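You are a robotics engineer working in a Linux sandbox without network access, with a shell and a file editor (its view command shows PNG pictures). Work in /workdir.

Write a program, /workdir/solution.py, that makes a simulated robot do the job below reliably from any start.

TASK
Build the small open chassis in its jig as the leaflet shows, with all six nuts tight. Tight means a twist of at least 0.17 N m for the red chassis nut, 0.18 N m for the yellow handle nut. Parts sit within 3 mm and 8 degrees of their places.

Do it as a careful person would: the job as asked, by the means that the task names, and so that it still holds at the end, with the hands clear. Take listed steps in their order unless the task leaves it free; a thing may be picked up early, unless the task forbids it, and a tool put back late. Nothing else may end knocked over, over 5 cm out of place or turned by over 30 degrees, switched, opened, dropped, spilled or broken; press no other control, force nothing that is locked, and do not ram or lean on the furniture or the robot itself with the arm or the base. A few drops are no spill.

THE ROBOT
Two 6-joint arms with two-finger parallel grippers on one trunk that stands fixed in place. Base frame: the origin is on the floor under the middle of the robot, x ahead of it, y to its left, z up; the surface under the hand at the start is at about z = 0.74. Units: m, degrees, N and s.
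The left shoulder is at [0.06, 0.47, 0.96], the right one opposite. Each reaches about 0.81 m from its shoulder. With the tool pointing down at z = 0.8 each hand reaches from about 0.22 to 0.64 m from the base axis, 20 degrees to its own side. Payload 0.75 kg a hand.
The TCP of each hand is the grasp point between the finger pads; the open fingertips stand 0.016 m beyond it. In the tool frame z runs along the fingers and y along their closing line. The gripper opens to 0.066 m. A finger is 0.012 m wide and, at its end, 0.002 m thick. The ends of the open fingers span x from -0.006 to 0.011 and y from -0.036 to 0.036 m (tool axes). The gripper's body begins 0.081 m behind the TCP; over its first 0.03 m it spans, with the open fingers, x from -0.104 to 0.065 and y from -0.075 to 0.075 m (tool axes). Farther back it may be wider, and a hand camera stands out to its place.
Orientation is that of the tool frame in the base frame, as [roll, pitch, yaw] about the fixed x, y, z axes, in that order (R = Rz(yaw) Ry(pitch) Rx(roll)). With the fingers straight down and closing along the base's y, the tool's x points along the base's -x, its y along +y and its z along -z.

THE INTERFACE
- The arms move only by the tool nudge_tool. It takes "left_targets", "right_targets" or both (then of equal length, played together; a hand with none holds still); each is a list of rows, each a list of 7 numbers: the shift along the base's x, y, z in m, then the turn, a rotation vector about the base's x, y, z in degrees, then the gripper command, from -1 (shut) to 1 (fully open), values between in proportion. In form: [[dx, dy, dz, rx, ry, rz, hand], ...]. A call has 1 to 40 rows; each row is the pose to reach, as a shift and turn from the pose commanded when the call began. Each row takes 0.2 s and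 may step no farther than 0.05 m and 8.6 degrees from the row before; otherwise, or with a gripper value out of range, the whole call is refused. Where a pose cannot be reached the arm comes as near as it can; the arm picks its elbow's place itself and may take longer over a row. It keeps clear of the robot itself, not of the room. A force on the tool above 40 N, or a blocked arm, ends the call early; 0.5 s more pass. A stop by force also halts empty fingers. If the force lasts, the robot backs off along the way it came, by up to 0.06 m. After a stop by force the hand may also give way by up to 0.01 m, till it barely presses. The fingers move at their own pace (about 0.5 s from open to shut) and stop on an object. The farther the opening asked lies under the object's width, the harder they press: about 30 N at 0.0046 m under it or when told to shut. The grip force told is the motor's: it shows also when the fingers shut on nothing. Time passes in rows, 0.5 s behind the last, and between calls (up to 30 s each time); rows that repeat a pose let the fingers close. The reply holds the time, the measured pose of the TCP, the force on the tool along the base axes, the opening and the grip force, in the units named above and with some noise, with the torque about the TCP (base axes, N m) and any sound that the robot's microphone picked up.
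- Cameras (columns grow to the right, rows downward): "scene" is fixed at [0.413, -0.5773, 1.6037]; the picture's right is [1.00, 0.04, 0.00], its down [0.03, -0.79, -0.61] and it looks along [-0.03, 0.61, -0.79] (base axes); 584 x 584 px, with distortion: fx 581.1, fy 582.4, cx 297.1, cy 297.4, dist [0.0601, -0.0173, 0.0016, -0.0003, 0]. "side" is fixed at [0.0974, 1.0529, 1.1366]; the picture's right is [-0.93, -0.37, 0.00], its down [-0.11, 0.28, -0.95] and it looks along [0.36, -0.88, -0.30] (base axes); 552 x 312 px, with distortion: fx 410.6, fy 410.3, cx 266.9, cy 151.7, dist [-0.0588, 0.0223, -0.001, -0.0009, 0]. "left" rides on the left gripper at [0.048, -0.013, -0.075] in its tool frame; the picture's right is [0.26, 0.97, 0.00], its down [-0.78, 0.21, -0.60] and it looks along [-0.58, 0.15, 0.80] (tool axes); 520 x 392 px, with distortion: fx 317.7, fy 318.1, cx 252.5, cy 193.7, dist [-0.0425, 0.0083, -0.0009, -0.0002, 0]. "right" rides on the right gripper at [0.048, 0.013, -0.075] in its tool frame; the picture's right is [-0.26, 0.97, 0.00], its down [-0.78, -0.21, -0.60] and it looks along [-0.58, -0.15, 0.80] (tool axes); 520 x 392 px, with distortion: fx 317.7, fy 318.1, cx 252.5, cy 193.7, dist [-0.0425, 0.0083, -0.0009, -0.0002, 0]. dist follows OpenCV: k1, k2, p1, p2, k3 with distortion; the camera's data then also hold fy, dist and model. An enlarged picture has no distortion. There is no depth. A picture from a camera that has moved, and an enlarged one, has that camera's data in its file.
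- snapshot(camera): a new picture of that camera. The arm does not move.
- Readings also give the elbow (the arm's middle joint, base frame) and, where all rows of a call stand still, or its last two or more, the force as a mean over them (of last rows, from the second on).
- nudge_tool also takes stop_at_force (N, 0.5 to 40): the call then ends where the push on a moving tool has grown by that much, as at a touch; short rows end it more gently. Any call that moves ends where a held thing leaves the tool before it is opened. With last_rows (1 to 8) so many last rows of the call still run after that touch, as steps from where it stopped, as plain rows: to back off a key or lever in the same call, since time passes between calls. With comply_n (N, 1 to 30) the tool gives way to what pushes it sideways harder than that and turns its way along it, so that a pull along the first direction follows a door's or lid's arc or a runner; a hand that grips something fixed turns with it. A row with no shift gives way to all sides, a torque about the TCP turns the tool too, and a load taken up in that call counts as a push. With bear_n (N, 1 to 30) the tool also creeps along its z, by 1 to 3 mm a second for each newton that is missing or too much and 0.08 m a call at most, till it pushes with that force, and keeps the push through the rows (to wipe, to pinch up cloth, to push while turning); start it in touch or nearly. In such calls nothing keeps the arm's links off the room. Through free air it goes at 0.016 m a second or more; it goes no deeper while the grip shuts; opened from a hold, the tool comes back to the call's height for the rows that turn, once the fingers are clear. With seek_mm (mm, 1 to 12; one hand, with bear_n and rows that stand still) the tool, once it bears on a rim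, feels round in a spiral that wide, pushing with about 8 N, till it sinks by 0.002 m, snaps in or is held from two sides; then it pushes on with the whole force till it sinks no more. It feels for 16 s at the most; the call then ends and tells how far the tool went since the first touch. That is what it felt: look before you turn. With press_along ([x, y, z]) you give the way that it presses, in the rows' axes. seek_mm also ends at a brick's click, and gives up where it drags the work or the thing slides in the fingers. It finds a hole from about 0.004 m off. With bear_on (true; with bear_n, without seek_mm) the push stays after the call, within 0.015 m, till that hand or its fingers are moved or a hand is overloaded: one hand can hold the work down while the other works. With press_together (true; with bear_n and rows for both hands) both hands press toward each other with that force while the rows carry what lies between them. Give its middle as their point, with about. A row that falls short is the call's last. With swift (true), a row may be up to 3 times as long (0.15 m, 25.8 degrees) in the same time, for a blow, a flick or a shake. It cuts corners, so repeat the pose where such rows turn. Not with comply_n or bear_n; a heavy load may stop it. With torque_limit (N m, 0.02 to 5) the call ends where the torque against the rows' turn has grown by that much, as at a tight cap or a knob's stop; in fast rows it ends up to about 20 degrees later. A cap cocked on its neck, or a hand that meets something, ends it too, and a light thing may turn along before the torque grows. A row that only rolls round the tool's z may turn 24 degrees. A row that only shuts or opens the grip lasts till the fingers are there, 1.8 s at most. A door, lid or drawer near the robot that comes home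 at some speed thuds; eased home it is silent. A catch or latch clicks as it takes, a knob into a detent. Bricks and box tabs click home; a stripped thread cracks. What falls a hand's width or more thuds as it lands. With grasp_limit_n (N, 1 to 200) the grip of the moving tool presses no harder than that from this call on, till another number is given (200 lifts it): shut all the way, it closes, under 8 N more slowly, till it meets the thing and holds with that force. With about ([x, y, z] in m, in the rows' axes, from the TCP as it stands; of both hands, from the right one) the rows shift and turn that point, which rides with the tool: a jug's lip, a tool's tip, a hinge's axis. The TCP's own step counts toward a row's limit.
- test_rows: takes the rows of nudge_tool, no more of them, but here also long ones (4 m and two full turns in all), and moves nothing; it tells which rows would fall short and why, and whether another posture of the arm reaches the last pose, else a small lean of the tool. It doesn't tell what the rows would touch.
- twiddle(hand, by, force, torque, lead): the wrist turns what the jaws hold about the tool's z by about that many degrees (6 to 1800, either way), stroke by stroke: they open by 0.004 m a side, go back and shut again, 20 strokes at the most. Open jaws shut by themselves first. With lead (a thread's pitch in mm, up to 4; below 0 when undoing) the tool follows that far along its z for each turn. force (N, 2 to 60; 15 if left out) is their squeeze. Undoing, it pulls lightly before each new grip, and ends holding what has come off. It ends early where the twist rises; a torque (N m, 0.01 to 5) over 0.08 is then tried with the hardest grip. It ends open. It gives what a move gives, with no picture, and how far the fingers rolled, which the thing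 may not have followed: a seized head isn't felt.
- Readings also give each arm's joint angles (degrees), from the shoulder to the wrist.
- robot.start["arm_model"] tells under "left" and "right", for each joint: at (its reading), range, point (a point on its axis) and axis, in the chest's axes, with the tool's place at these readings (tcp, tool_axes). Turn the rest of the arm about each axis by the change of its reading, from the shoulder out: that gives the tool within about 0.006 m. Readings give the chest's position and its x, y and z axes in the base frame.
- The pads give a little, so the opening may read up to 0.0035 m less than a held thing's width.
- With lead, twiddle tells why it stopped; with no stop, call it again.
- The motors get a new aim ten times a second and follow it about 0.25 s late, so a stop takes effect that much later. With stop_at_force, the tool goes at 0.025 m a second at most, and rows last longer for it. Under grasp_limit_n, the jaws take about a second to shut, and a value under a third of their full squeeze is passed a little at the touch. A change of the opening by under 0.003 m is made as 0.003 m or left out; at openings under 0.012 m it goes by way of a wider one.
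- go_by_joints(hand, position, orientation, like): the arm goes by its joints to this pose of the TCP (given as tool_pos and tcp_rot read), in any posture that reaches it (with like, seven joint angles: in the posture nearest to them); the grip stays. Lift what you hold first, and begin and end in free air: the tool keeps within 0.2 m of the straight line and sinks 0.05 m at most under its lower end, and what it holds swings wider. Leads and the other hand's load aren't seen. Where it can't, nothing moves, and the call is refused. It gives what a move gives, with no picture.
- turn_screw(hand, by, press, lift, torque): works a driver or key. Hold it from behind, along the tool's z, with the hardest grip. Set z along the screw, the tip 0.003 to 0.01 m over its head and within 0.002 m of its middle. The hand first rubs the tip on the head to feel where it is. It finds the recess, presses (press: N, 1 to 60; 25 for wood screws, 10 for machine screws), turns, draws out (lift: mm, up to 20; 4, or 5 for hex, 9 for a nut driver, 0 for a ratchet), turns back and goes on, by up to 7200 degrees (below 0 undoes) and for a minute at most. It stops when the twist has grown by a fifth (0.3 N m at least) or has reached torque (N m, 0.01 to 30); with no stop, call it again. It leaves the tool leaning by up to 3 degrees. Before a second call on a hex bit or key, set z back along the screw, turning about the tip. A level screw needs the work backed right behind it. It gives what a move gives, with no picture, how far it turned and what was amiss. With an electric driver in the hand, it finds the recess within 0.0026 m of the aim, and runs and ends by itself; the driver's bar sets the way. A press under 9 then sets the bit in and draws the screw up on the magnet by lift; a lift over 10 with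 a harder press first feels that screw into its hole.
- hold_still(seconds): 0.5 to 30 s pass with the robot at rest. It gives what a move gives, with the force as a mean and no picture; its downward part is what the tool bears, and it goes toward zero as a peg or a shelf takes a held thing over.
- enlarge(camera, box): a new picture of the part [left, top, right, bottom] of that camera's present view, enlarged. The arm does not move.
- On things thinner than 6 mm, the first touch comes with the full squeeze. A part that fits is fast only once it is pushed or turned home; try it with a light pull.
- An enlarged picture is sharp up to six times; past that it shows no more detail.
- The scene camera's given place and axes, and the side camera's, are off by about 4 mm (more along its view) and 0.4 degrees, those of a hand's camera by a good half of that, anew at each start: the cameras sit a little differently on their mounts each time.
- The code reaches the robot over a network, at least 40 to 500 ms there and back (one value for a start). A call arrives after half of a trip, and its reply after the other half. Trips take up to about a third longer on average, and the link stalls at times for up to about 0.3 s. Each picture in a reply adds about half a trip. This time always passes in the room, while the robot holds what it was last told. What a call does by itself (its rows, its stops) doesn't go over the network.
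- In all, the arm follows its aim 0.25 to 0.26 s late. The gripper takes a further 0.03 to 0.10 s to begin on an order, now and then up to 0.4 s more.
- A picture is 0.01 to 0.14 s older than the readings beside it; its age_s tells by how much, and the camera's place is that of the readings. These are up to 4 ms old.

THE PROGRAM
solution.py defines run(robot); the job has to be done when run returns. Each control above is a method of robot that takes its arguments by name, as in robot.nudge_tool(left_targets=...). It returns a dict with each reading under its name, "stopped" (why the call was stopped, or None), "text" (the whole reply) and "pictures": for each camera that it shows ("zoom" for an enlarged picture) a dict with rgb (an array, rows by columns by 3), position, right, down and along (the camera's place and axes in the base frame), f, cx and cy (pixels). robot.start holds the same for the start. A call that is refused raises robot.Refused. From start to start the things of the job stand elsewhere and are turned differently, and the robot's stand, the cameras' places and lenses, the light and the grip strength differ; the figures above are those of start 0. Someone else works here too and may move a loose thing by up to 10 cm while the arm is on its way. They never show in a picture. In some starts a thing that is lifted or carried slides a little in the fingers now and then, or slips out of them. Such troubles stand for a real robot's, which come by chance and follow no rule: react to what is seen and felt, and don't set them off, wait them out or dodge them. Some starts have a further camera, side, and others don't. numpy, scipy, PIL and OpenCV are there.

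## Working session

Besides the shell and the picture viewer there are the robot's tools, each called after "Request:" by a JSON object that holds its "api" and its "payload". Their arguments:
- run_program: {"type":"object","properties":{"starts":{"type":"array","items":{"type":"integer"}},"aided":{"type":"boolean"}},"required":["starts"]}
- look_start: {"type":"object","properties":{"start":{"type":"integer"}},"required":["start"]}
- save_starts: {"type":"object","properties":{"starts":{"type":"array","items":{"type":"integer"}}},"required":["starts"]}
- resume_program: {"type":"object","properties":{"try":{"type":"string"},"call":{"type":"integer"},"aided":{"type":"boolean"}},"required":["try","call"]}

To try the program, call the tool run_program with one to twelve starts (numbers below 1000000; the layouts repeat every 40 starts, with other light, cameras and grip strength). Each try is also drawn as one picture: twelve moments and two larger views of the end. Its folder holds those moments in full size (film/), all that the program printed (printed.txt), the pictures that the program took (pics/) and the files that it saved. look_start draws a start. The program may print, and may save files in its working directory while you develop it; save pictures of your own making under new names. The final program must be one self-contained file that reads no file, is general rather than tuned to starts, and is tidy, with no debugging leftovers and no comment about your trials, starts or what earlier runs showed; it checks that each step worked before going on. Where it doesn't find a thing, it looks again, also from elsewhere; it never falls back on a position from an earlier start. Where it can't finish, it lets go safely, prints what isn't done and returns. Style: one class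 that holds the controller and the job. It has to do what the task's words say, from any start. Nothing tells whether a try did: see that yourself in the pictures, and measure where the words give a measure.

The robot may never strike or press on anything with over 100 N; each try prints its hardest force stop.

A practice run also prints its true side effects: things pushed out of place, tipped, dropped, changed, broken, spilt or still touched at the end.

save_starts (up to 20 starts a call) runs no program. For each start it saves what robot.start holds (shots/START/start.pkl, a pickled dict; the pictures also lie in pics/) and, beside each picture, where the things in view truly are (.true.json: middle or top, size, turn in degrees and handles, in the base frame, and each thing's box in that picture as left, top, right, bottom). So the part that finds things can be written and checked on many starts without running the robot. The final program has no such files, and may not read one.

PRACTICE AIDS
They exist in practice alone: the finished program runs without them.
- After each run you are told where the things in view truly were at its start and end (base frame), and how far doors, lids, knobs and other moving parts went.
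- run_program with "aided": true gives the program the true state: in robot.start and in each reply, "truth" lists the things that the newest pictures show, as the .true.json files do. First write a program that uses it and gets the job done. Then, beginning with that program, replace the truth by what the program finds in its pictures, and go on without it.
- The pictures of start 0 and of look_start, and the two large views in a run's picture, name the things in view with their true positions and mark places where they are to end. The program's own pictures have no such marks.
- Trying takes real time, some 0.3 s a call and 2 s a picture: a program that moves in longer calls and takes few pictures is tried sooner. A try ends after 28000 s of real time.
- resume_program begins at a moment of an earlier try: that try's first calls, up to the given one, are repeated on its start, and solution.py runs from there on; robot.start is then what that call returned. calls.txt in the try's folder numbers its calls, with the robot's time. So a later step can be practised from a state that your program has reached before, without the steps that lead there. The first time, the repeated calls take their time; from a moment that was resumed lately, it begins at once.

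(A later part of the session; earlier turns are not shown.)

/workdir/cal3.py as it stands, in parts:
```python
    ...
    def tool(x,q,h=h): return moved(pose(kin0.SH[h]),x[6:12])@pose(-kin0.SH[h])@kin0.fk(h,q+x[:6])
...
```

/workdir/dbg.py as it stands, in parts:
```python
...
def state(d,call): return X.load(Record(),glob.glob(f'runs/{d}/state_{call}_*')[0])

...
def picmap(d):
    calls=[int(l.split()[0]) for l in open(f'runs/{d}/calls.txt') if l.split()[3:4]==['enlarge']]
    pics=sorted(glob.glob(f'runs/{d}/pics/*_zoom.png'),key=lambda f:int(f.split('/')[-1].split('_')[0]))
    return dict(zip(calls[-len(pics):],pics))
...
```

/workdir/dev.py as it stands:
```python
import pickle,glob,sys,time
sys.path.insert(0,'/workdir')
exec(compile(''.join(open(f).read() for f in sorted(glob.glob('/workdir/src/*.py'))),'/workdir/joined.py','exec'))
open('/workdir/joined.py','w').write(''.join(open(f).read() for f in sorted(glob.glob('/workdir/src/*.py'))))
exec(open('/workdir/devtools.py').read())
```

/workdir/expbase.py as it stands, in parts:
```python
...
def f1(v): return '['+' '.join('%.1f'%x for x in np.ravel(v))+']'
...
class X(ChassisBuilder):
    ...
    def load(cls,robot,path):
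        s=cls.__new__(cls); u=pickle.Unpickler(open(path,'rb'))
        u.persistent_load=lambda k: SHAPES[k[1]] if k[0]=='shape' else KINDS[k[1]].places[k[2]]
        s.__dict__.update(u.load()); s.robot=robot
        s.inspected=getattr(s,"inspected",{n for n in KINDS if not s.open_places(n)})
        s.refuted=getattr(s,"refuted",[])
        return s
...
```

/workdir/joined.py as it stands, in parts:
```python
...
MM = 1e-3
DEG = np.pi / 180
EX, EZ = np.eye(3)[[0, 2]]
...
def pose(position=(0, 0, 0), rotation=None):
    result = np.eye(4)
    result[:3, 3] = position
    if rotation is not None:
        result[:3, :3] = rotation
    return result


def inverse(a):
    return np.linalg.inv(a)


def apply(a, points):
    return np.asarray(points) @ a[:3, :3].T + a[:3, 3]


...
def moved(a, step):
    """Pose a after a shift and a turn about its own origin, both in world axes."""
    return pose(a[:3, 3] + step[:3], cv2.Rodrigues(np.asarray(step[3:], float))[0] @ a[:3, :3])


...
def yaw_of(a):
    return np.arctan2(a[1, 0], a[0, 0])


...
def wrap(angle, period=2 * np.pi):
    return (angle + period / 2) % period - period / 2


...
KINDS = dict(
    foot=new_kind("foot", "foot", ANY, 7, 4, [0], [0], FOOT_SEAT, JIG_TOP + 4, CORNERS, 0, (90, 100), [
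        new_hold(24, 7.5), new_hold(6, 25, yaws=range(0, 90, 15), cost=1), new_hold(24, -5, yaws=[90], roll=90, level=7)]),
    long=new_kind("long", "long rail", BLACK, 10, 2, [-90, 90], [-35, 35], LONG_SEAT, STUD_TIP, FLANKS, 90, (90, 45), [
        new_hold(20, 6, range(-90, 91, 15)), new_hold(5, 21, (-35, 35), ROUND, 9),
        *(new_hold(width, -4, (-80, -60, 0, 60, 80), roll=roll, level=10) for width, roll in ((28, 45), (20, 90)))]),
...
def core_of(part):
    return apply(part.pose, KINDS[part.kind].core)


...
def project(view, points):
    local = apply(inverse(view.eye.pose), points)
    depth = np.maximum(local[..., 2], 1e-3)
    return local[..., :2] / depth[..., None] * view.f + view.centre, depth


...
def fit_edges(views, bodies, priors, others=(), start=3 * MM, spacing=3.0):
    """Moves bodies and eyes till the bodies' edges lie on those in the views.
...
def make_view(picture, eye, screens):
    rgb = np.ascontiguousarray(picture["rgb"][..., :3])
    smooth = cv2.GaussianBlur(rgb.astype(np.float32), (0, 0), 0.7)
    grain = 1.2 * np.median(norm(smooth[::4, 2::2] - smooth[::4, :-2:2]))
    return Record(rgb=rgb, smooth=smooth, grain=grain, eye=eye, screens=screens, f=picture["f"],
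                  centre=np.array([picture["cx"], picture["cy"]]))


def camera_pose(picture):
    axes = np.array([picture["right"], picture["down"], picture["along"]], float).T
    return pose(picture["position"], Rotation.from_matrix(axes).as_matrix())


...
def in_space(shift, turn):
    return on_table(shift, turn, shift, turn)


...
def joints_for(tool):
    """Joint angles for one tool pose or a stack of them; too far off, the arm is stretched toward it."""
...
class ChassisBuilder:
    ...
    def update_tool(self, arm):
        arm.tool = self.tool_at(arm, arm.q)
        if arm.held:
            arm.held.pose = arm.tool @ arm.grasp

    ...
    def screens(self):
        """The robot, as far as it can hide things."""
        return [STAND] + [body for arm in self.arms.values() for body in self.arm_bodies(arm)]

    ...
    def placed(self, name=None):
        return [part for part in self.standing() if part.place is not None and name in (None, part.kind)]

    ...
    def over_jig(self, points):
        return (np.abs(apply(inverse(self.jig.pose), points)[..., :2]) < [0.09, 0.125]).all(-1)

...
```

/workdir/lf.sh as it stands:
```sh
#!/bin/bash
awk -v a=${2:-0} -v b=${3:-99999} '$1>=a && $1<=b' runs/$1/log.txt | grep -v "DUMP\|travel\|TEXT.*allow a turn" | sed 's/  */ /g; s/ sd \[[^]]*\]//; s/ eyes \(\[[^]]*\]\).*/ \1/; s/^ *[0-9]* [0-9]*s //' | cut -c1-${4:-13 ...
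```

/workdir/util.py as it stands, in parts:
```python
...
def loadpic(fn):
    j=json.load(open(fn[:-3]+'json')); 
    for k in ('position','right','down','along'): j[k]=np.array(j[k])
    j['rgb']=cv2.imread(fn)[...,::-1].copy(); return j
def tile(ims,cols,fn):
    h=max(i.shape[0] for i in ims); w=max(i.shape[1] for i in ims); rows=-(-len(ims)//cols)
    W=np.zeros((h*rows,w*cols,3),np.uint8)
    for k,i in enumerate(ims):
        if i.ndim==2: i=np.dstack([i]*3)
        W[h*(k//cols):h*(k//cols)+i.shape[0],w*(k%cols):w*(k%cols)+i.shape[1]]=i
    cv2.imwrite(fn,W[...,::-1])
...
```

View /tmp/v.png

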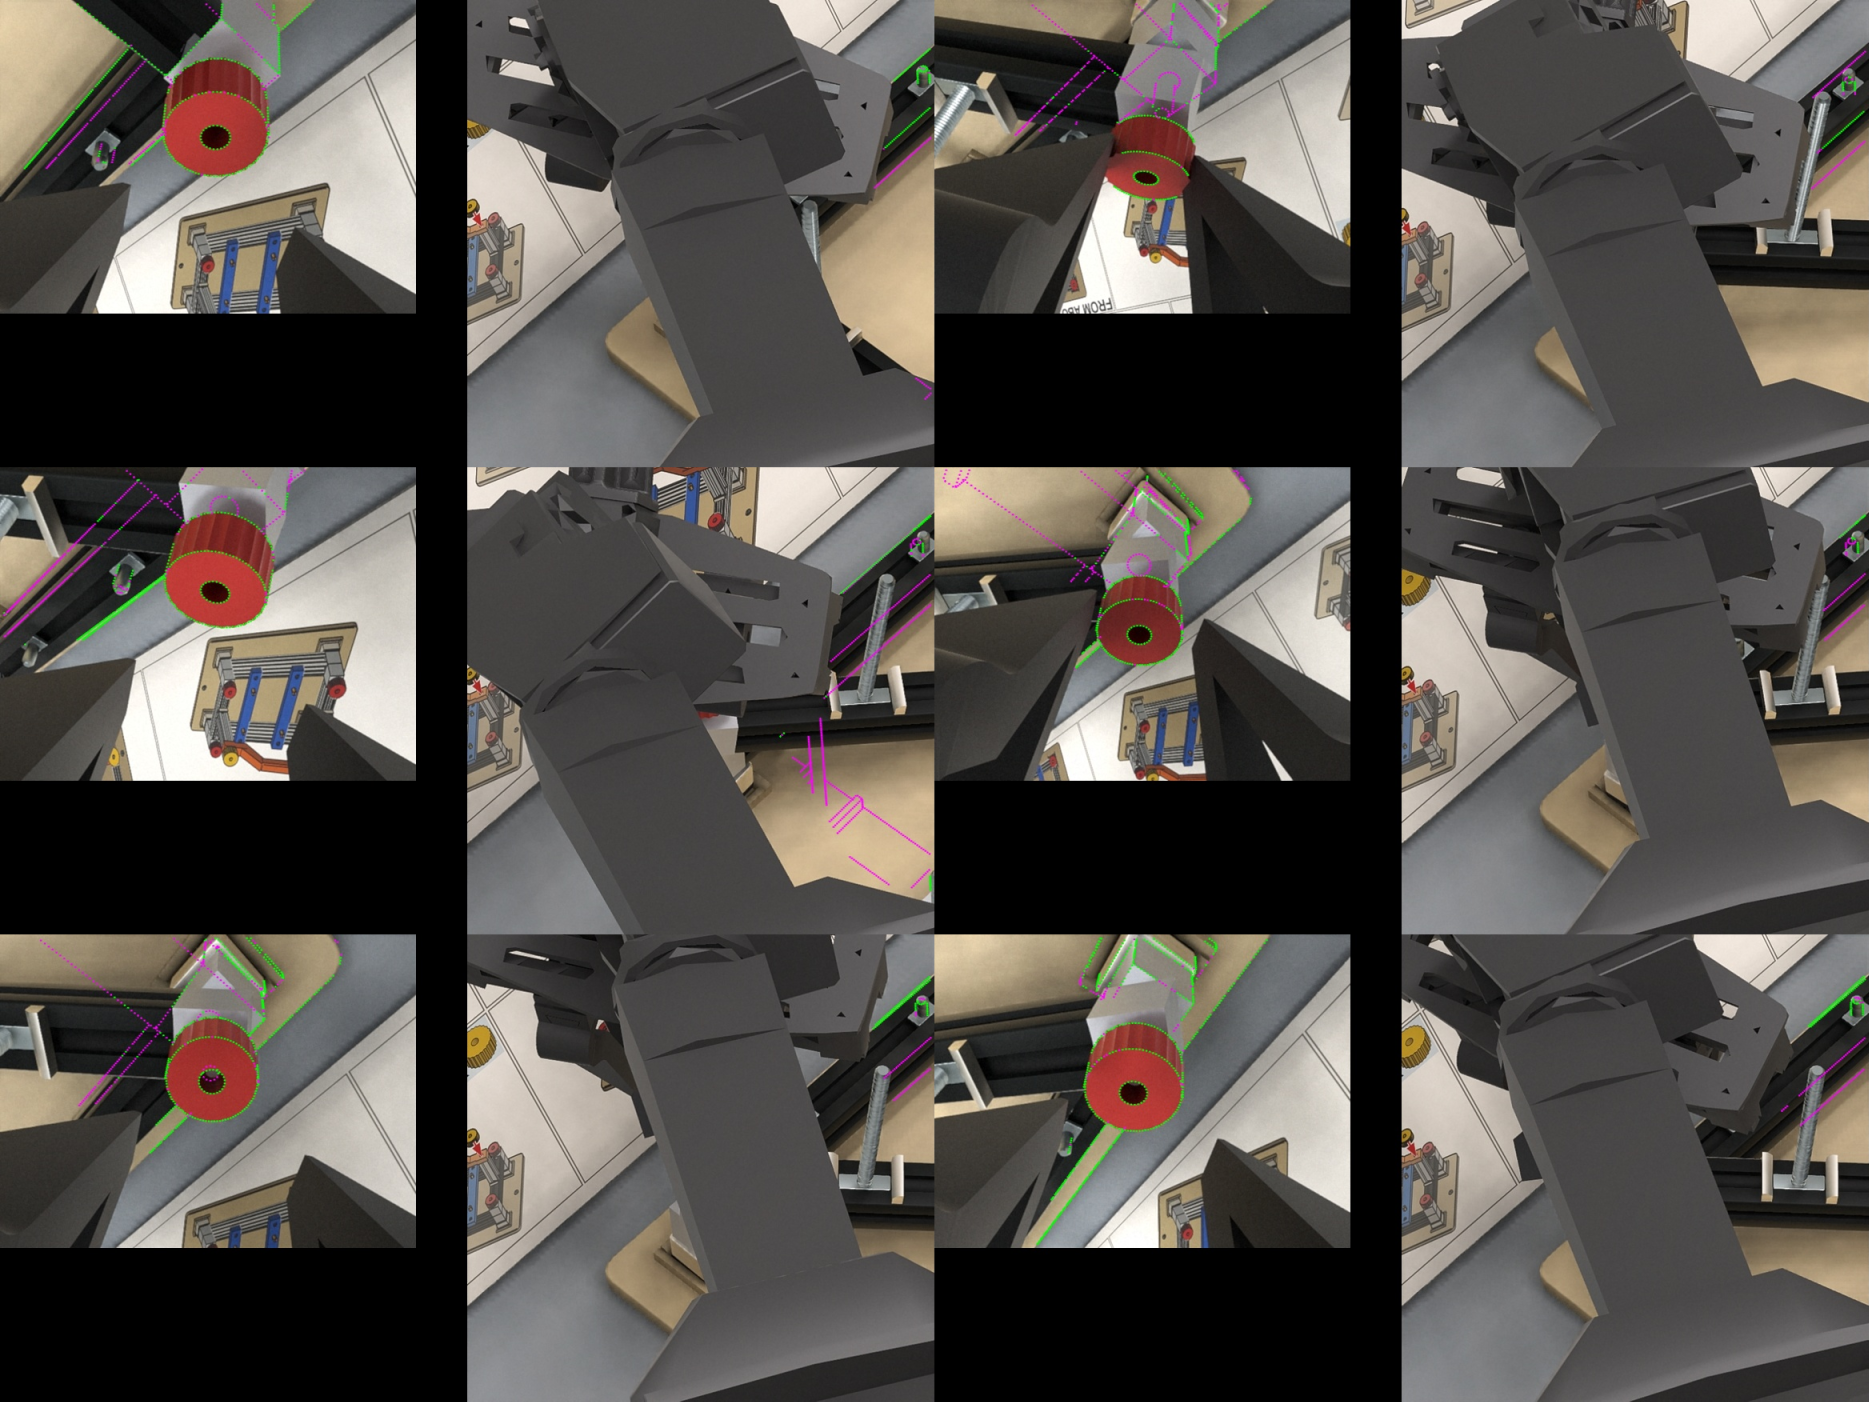

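```bash
cd /workdir && cat > z6.py <<'E'
from dbg import *
pm=picmap('043_start275'); print([k for k in pm if 975<k<1066])
s=state('043_start275',1049); spot=(s.jig.pose@KINDS['foot'].places[0])[:3,3]+EZ*0.03
ims=[]
for k in [k for k in sorted(pm) if 1049<k<1066]:
    p=loadpic(pm[k]); ims.append(p['rgb'])
tile(ims,3,'/tmp/v.png')
E
OMP_NUM_THREADS=1 python3 z6.py; ./lf.sh 043_start275 984 1048 200 | grep "fit[0-9]\|settle" | cut -c1-170
```

```text
[978, 979, 982, 990, 991, 994, 995, 999, 1000, 1002, 1003, 1006, 1007, 1020, 1021, 1024, 1025, 1027, 1028, 1031, 1032, 1036, 1037, 1042, 1043, 1048, 1049, 1052, 1053, 1058, 1059, 1062, 1063]
fit88 red m=0.69 n=88 d [-1.9 1.0 1.9 -0.5 1.1 -0.0] [0.66, 0.52]
settle 2 q3 53 [1.4 -0.7 5.2 -0.4 0.8 -0.0]
fit89 red m=0.69 n=87 d [0.1 0.2 0.8 -0.1 -0.2 0.1] [0.67, 0.53]
settle 2 q3 53 [1.3 -0.5 6.3 -0.4 0.7 0.0]
fit90 red m=0.69 n=87 d [-0.0 0.3 -0.2 0.2 0.3 -0.1] [0.67, 0.47]
fit91 red m=0.68 n=86 d [0.1 -0.1 0.6 -0.1 0.4 0.1] [0.68, 0.45]
settle 2 q3 54 [1.0 -0.5 3.8 -0.6 1.0 0.2]
fit92 red m=0.69 n=86 d [0.0 0.2 -0.4 0.1 -0.1 0.1] [0.68, 0.46]
settle 11 q3 54 [0.8 -0.5 4.7 -0.2 0.7 0.2]
fit93 red m=0.69 n=86 d [0.2 -0.2 -0.3 0.5 0.4 -0.1] [0.67, 0.46]
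fit94 red m=0.68 n=84 d [-0.2 1.0 -0.8 1.9 1.4 0.3] [0.64, 0.49]
fit95 red m=0.69 n=83 d [-0.1 0.0 0.3 1.1 1.3 0.0] [0.64, 0.5]
fit96 red m=0.66 n=82 d [-0.5 0.4 0.5 1.4 0.9 0.2] [0.65, 0.52]
fit97 red m=0.68 n=85 d [-0.5 0.8 -0.3 2.3 2.0 0.2] [0.64, 0.51]
fit98 red m=0.70 n=88 d [0.1 1.0 -0.5 3.0 2.1 0.3] [0.65, 0.52]
fit99 red m=0.72 n=90 d [-0.3 0.8 0.2 2.5 2.1 0.1] [0.66, 0.5]
fit100 red m=0.65 n=116 d [-0.7 2.0 3.9 -1.2 1.1 -0.7] [0.6, 0.46]
```

View /tmp/v.png

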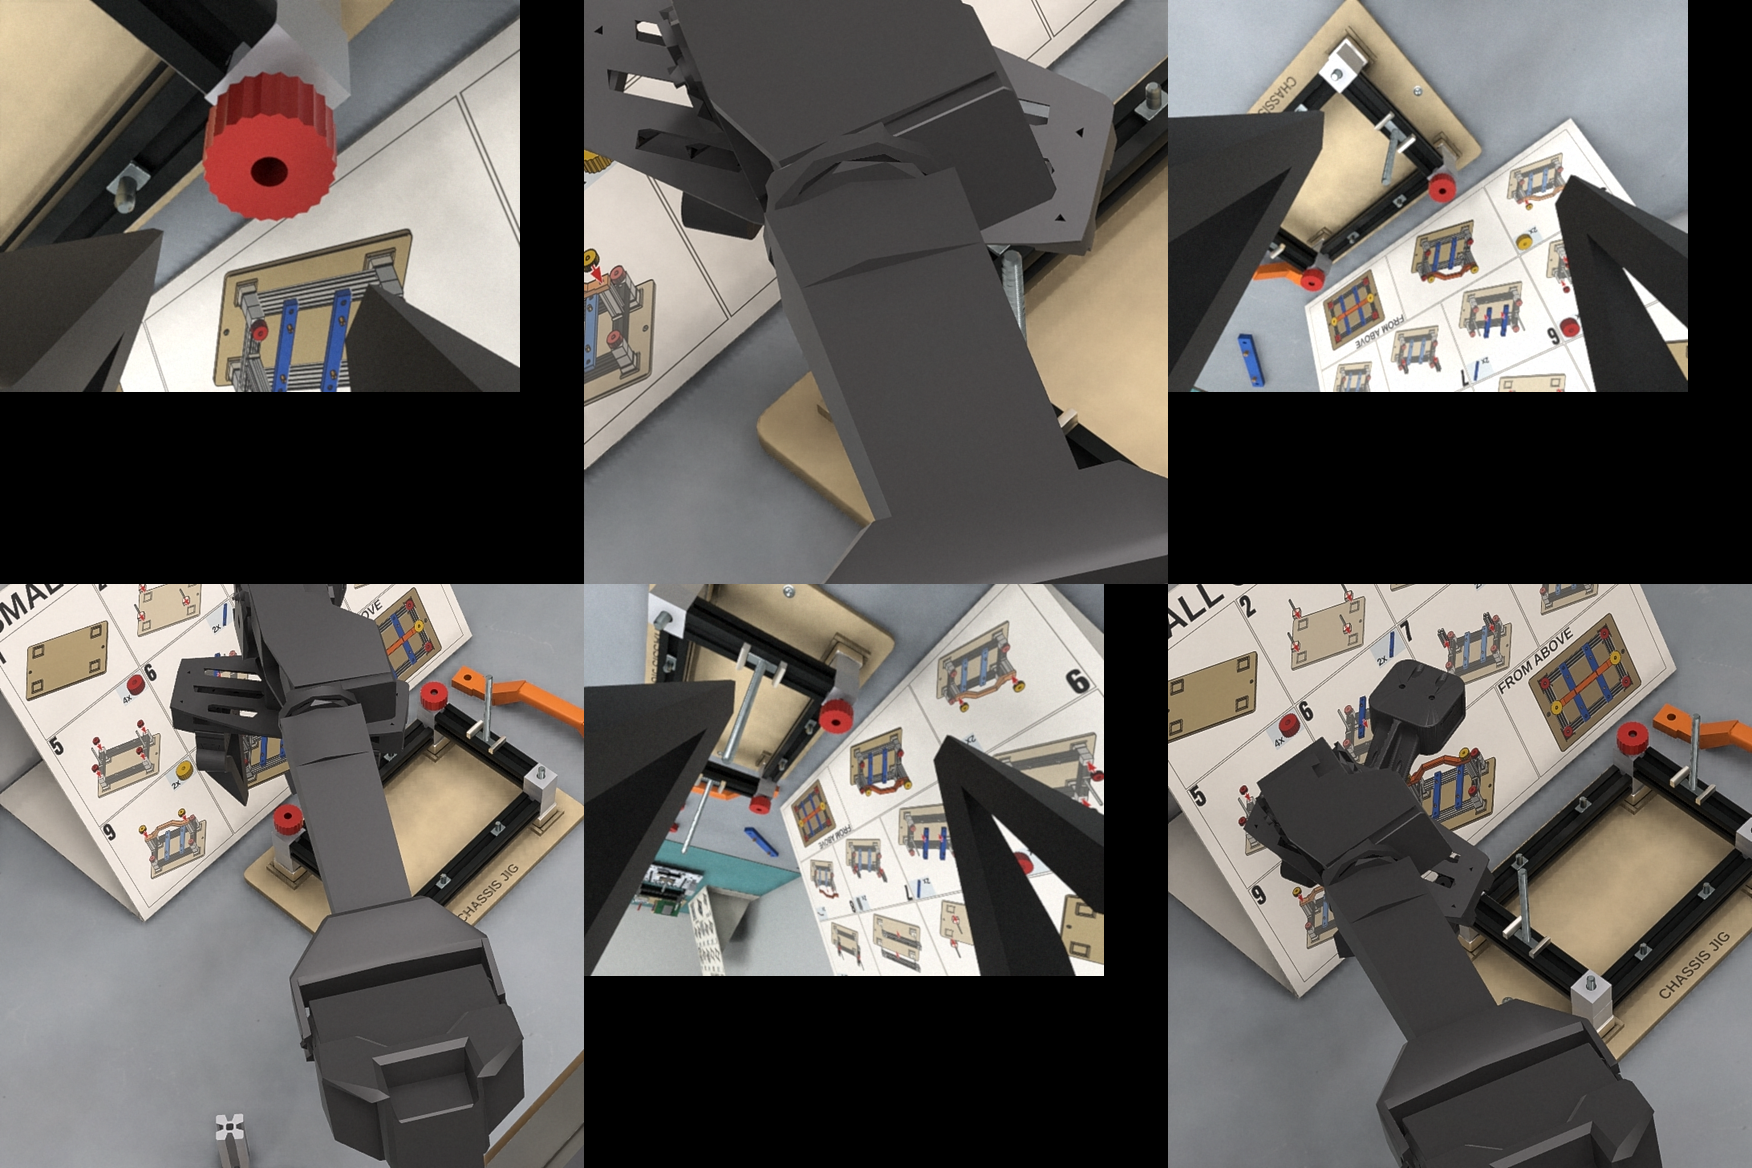

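```bash
cd /workdir && cat > z6.py <<'E'
from dbg import *
d='043_start275'; pm=picmap(d)
def corner(call,ks):
    s=state(d,call); views=[]
    for k in ks:
        p=loadpic(pm[k])
        if p['position'][2]>1.4: eye=Record(pose=s.eyes['scene'].pose)
        else:
            a=s.arms['left']; a.q=joints_for(inverse(a.shoulder)@camera_pose(p)@inverse(a.given_mount)); a.base=moved(a.shoulder,a.errors[6:12]); s.update_tool(a); eye=Record(pose=a.tool@a.mount)
        views.append(make_view(p,eye,s.screens()))
    built=[p for p in s.parts if s.over_jig(core_of(p))]
    fit_edges(views,[s.jig]+built,[(v.eye,v.eye.pose,in_space(2*MM,0.3*DEG)) for v in views]+[(b,b.pose,in_space(2*MM,2*DEG)) for b in built],[s.leaflet],4*MM)
    print(call,ks,[round(float(v.eye.match),2) for v in views])
    for b in built:
        place=b.place if b.place is not None else KINDS[b.kind].places[0]
        off=inverse(s.jig.pose@place)@b.pose
        print(b.kind,f1(place[:2,3]/MM),'%.2f'%b.match,f1((b.pose-s.jig.pose@place)[:3,3]/MM),'up',f1(b.pose[:2,2]/DEG),'yaw %.1f'%(wrap(yaw_of(off),np.pi/2)/DEG))
    return s,views
s,views=corner(1049,[1052,1053,1058,1059,1062])
ims=[]
for v in views:
    px,z=project(v,(s.jig.pose@KINDS['foot'].places[0])[:3,3]+EZ*0.015); r=int(0.04*v.f/z)
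    ims.append(cv2.resize(cv2.getRectSubPix(v.rgb,(2*r,2*r),tuple(map(float,px))),(340,340),interpolation=cv2.INTER_CUBIC))
tile(ims,5,'/tmp/v.png')
E
OMP_NUM_THREADS=1 python3 z6.py; grep -h "red nut has not stayed\|yellow nut has not stayed\|nut does not go down" runs/0[34]*/printed.txt | wc -l;  grep "red nut has not stayed\|yellow nut has not stayed\|nut does not go down" runs/03[5-9]*/printed.txt runs/04*/printed.txt
```

```text
1049 [1052, 1053, 1058, 1059, 1062] [0.62, 0.55, 0.62, 0.7, 0.64]
foot [60.0 -90.0] 0.15 [-0.1 -0.7 -0.1] up [-0.1 -0.0] yaw 1.3
foot [60.0 90.0] 0.53 [0.6 -0.1 -1.4] up [0.0 0.6] yaw -1.2
foot [-60.0 -90.0] 0.55 [0.5 1.0 -0.2] up [-0.6 -0.2] yaw 0.1
foot [-60.0 90.0] 0.60 [0.2 1.3 0.8] up [0.3 -1.4] yaw 0.9
long [60.0 0.0] 0.61 [3.8 -1.5 -3.3] up [-6.4 -0.1] yaw 0.5
long [-60.0 0.0] 0.56 [1.5 0.8 -0.4] up [-4.6 3.5] yaw -0.7
cross [0.0 -90.0] 0.69 [0.9 -0.0 0.4] up [0.1 0.4] yaw 0.5
cross [0.0 90.0] 0.60 [1.0 -0.6 0.5] up [-0.3 1.0] yaw 1.0
red [60.0 -90.0] 0.71 [0.2 0.3 0.6] up [0.0 -0.7] yaw -13.4
red [60.0 90.0] 0.69 [0.4 -0.2 6.6] up [0.3 0.4] yaw -16.7
1
runs/043_start275/printed.txt:1048 2128s the red nut has not stayed in its place
```

View /tmp/v.png

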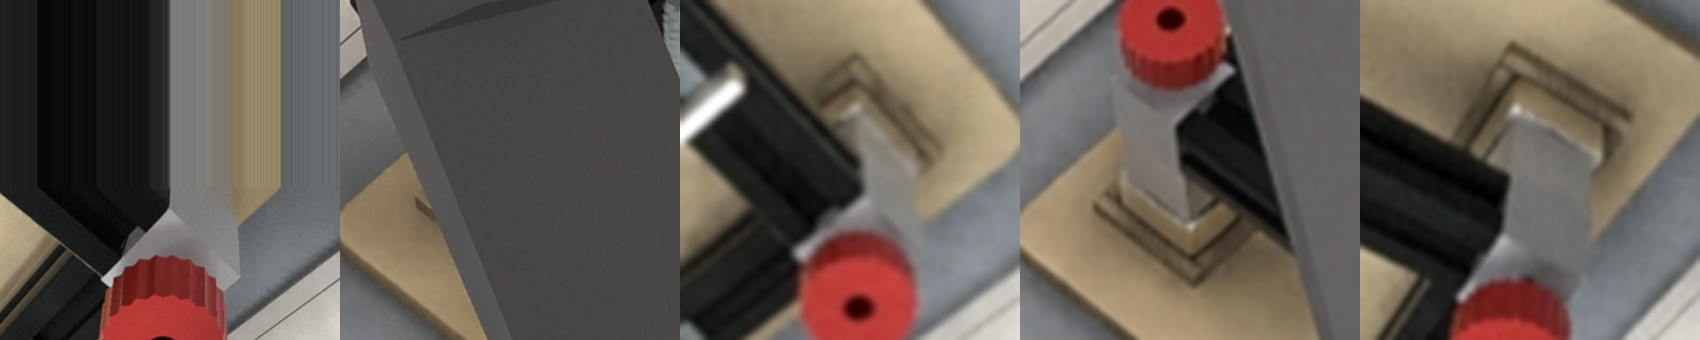

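```bash
cd /workdir && cat > z7.py <<'E'
from dbg import *
import collections
for d in sorted(glob.glob('runs/04[13]_*')):
    d=d[5:]; M=collections.defaultdict(list); E=[]
    for f in sorted(glob.glob(f'runs/{d}/state_*'),key=lambda f:int(f.split('_')[-3])):
        s=X.load(Record(),f)
        for p in s.placed():
            off=inverse(s.jig.pose@p.place)@p.pose; M[p.kind].append((np.abs(off[:2,3]).max()/MM,abs(wrap(yaw_of(off),np.pi/2))/DEG))
        E.append(apply(inverse(s.eyes['scene'].pose),s.jig.pose[:3,3])/MM)
    E=np.array(E); E-=np.median(E,0)
    print(d,' '.join('%s %.1f/%.1f'%(k,*np.max(v,0)) if k not in('red','yellow') else '%s %.1f'%(k,np.max(v,0)[0]) for k,v in M.items()),'scene',f1(np.abs(E).max(0)))
s=state('043_start275',1049)
for p in s.placed(): print(p.kind,f1(p.place[:2,3]/MM),f1((p.pose-s.jig.pose@p.place)[:2,3]/MM),'%.1f'%(wrap(yaw_of(inverse(s.jig.pose)@p.pose),np.pi/2)/DEG))
E
OMP_NUM_THREADS=1 python3 z7.py; for r in 247 250 253 256; do grep -B3 "SETBACK.*\(not come tight\|not stayed\)" runs/043_start$r/log.txt | grep "measured\|PULLED\|SETBACK" | cut -c1-110; done
```

```text
041_start100 foot 1.5/3.4 long 1.9/0.7 cross 1.7/0.9 red 1.3 carrier 1.2/0.4 upright 1.8/1.4 handle 1.3/0.4 yellow 1.1 scene [0.4 0.8 4.3]
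041_start102 foot 1.5/4.3 long 3.0/2.0 cross 1.9/1.3 red 1.2 carrier 0.8/0.3 upright 1.7/1.5 handle 1.5/0.1 yellow 0.7 scene [0.2 0.2 2.1]
041_start62 foot 1.5/3.6 long 3.0/1.5 cross 1.7/2.1 red 0.8 carrier 1.2/0.7 upright 1.4/1.7 handle 0.6/0.3 yellow 0.6 scene [0.2 0.3 2.3]
041_start63 foot 1.9/1.8 long 2.7/1.2 cross 1.5/1.1 red 1.2 carrier 1.5/0.3 upright 1.7/0.7 handle 0.7/0.1 yellow 0.7 scene [0.3 0.3 2.9]
041_start64 foot 1.5/2.5 long 2.4/1.4 cross 1.8/2.7 red 1.0 carrier 1.0/0.4 upright 1.4/0.5 handle 1.1/0.1 yellow 1.0 scene [0.6 0.5 5.9]
041_start65 foot 1.9/3.2 long 1.8/0.6 cross 2.6/1.3 red 0.7 carrier 1.2/0.5 upright 1.2/1.0 handle 0.8/0.1 yellow 0.5 scene [0.3 0.4 2.4]
041_start66 foot 2.0/4.1 long 2.1/0.7 cross 1.6/0.8 red 1.1 carrier 0.7/0.5 upright 1.1/0.8 handle 1.0/0.3 yellow 0.8 scene [0.3 0.3 2.5]
041_start67 foot 1.5/3.3 long 1.3/1.1 cross 2.4/2.0 red 0.8 carrier 1.8/0.4 upright 0.7/1.5 handle 0.9/0.8 yellow 1.0 scene [0.4 0.4 3.2]
041_start68 foot 2.1/3.0 long 2.1/0.9 cross 1.6/2.1 red 0.9 carrier 1.2/0.5 upright 1.2/1.0 handle 1.3/0.2 yellow 1.0 scene [0.2 0.2 1.4]
041_start69 foot 1.6/2.9 long 2.6/1.2 cross 2.4/1.9 red 0.6 carrier 1.4/0.4 upright 1.3/0.9 handle 0.8/0.5 yellow 0.8 scene [0.3 0.4 3.6]
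041_start70 foot 1.3/4.1 long 2.3/1.0 cross 1.8/1.6 red 0.6 carrier 1.2/0.3 upright 1.3/1.2 handle 0.6/0.2 yellow 1.1 scene [0.6 0.3 3.6]
041_start71 foot 1.4/1.8 long 2.3/1.7 cross 2.0/2.1 red 1.1 carrier 1.2/0.4 upright 1.6/0.3 handle 0.6/0.5 yellow 1.2 scene [0.4 0.5 2.7]
043_start241 foot 4.6/3.3 long 1.8/1.3 cross 3.2/2.0 red 1.1 carrier 1.7/0.3 upright 1.5/2.5 handle 1.0/0.3 yellow 1.3 scene [0.3 0.4 3.6]
043_start244 foot 1.6/1.5 long 3.5/1.6 cross 1.4/1.0 red 1.1 carrier 1.3/0.3 upright 1.2/2.1 handle 1.3/0.4 yellow 0.6 scene [0.3 0.4 2.3]
043_start247 foot 1.3/3.2 long 2.8/1.4 cross 2.4/1.7 red 3.6 carrier 1.3/0.8 upright 1.4/1.3 handle 0.9/0.2 yellow 1.5 scene [0.8 0.8 2.3]
043_start250 foot 1.1/2.1 long 3.8/1.5 cross 1.8/1.3 red 4.0 carrier 1.3/1.0 upright 2.8/3.1 handle 3.5/1.1 yellow 1.9 scene [0.2 0.2 3.0]
043_start253 foot 0.9/1.5 long 1.9/1.9 cross 2.4/1.4 red 1.4 carrier 1.0/0.7 upright 1.7/1.2 handle 1.6/0.5 yellow 1.5 scene [0.4 0.3 1.6]
043_start256 foot 1.1/2.6 long 3.2/1.4 cross 1.8/1.0 red 1.2 carrier 1.3/0.7 upright 1.8/2.7 handle 2.8/1.1 yellow 2.0 scene [0.2 0.2 1.7]
043_start275 foot 3.8/2.5 long 5.3/8.2 cross 4.2/4.0 red 3.8 scene [0.9 1.0 1.6]
043_start279 foot 1.4/4.1 long 3.0/1.9 cross 1.8/1.3 red 1.1 carrier 1.3/0.9 upright 1.6/1.0 handle 0.6/0.4 yellow 1.2 scene [0.3 0.3 2.3]
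foot [60.0 -90.0] [0.1 -0.7] 1.3
foot [60.0 90.0] [1.2 0.1] -1.8
foot [-60.0 -90.0] [-0.4 -0.0] 0.1
foot [-60.0 90.0] [0.8 0.4] 0.7
long [60.0 0.0] [1.9 -0.6] -0.3
long [-60.0 0.0] [-0.0 -0.2] -0.1
cross [0.0 -90.0] [0.2 0.9] 0.0
cross [0.0 90.0] [1.9 0.6] 0.7
red [60.0 -90.0] [-0.6 0.1] -13.4
 344   650s    measured long [-1.8 -2.6 -1.5 -0.4 0.1 -0.4] F [2.7 -3.3 0.8] gap 19.0
 348   654s    measured long [0.6 -4.3 -3.0 -0.5 1.6 -0.0] F [13.1 -17.1 -5.5] gap 26.2
 348   654s SETBACK RuntimeError('the long rail has not stayed in its place') < build:2297 next_step:2438 next
 850  1465s    measured red [-0.0 1.4 1.8 0.2 0.3 -1.1] F [17.6 -10.4 -6.1] gap 31.3
 850  1465s SETBACK RuntimeError('the red nut has not come tight') < build:2297 next_step:2438 next_step:2264 
 884  1515s    measured red [-0.2 3.6 2.8 0.2 0.7 -1.3] F [19.2 -11.4 -6.2] gap 31.3
 884  1515s SETBACK RuntimeError('the red nut has not come tight') < build:2297 next_step:2438 next_step:2264 
1810  3656s    measured yellow [-0.8 -1.1 1.2 0.8 -0.1 0.1] F [2.8 -2.5 -5.5] gap 36.8
1810  3656s SETBACK RuntimeError('the yellow nut has not come tight') < build:2297 next_step:2438 next_step:22
1993  4037s    measured yellow [0.3 -1.9 1.3 0.2 0.1 0.6] F [1.1 -0.8 -6.7] gap 36.8
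1993  4037s SETBACK RuntimeError('the yellow nut has not come tight') < build:2297 next_step:2438 next_step:22
2477  4704s    measured yellow [-0.8 -0.0 1.4 -0.3 0.7 -1.8] F [2.0 1.2 -6.2] gap 36.7
2477  4704s SETBACK RuntimeError('the yellow nut has not come tight') < build:2297 next_step:2438 next_step:22
 267   556s    measured long [0.7 -0.0 -1.8 -0.5 -0.9 -0.2] F [-1.5 1.9 4.2] gap 19.4
 271   561s    measured long [0.6 -1.5 -2.5 -1.9 -0.4 -0.2] F [0.4 0.8 -6.5] gap 26.4
 271   561s SETBACK RuntimeError('the long rail has not stayed in its place') < build:2297 next_step:2438 next
1820  3768s    measured yellow [0.3 -1.6 1.7 0.2 -0.2 4.6] F [2.1 -0.4 -6.3] gap 37.4
1820  3768s SETBACK RuntimeError('the yellow nut has not come tight') < build:2297 next_step:2438 next_step:22
```

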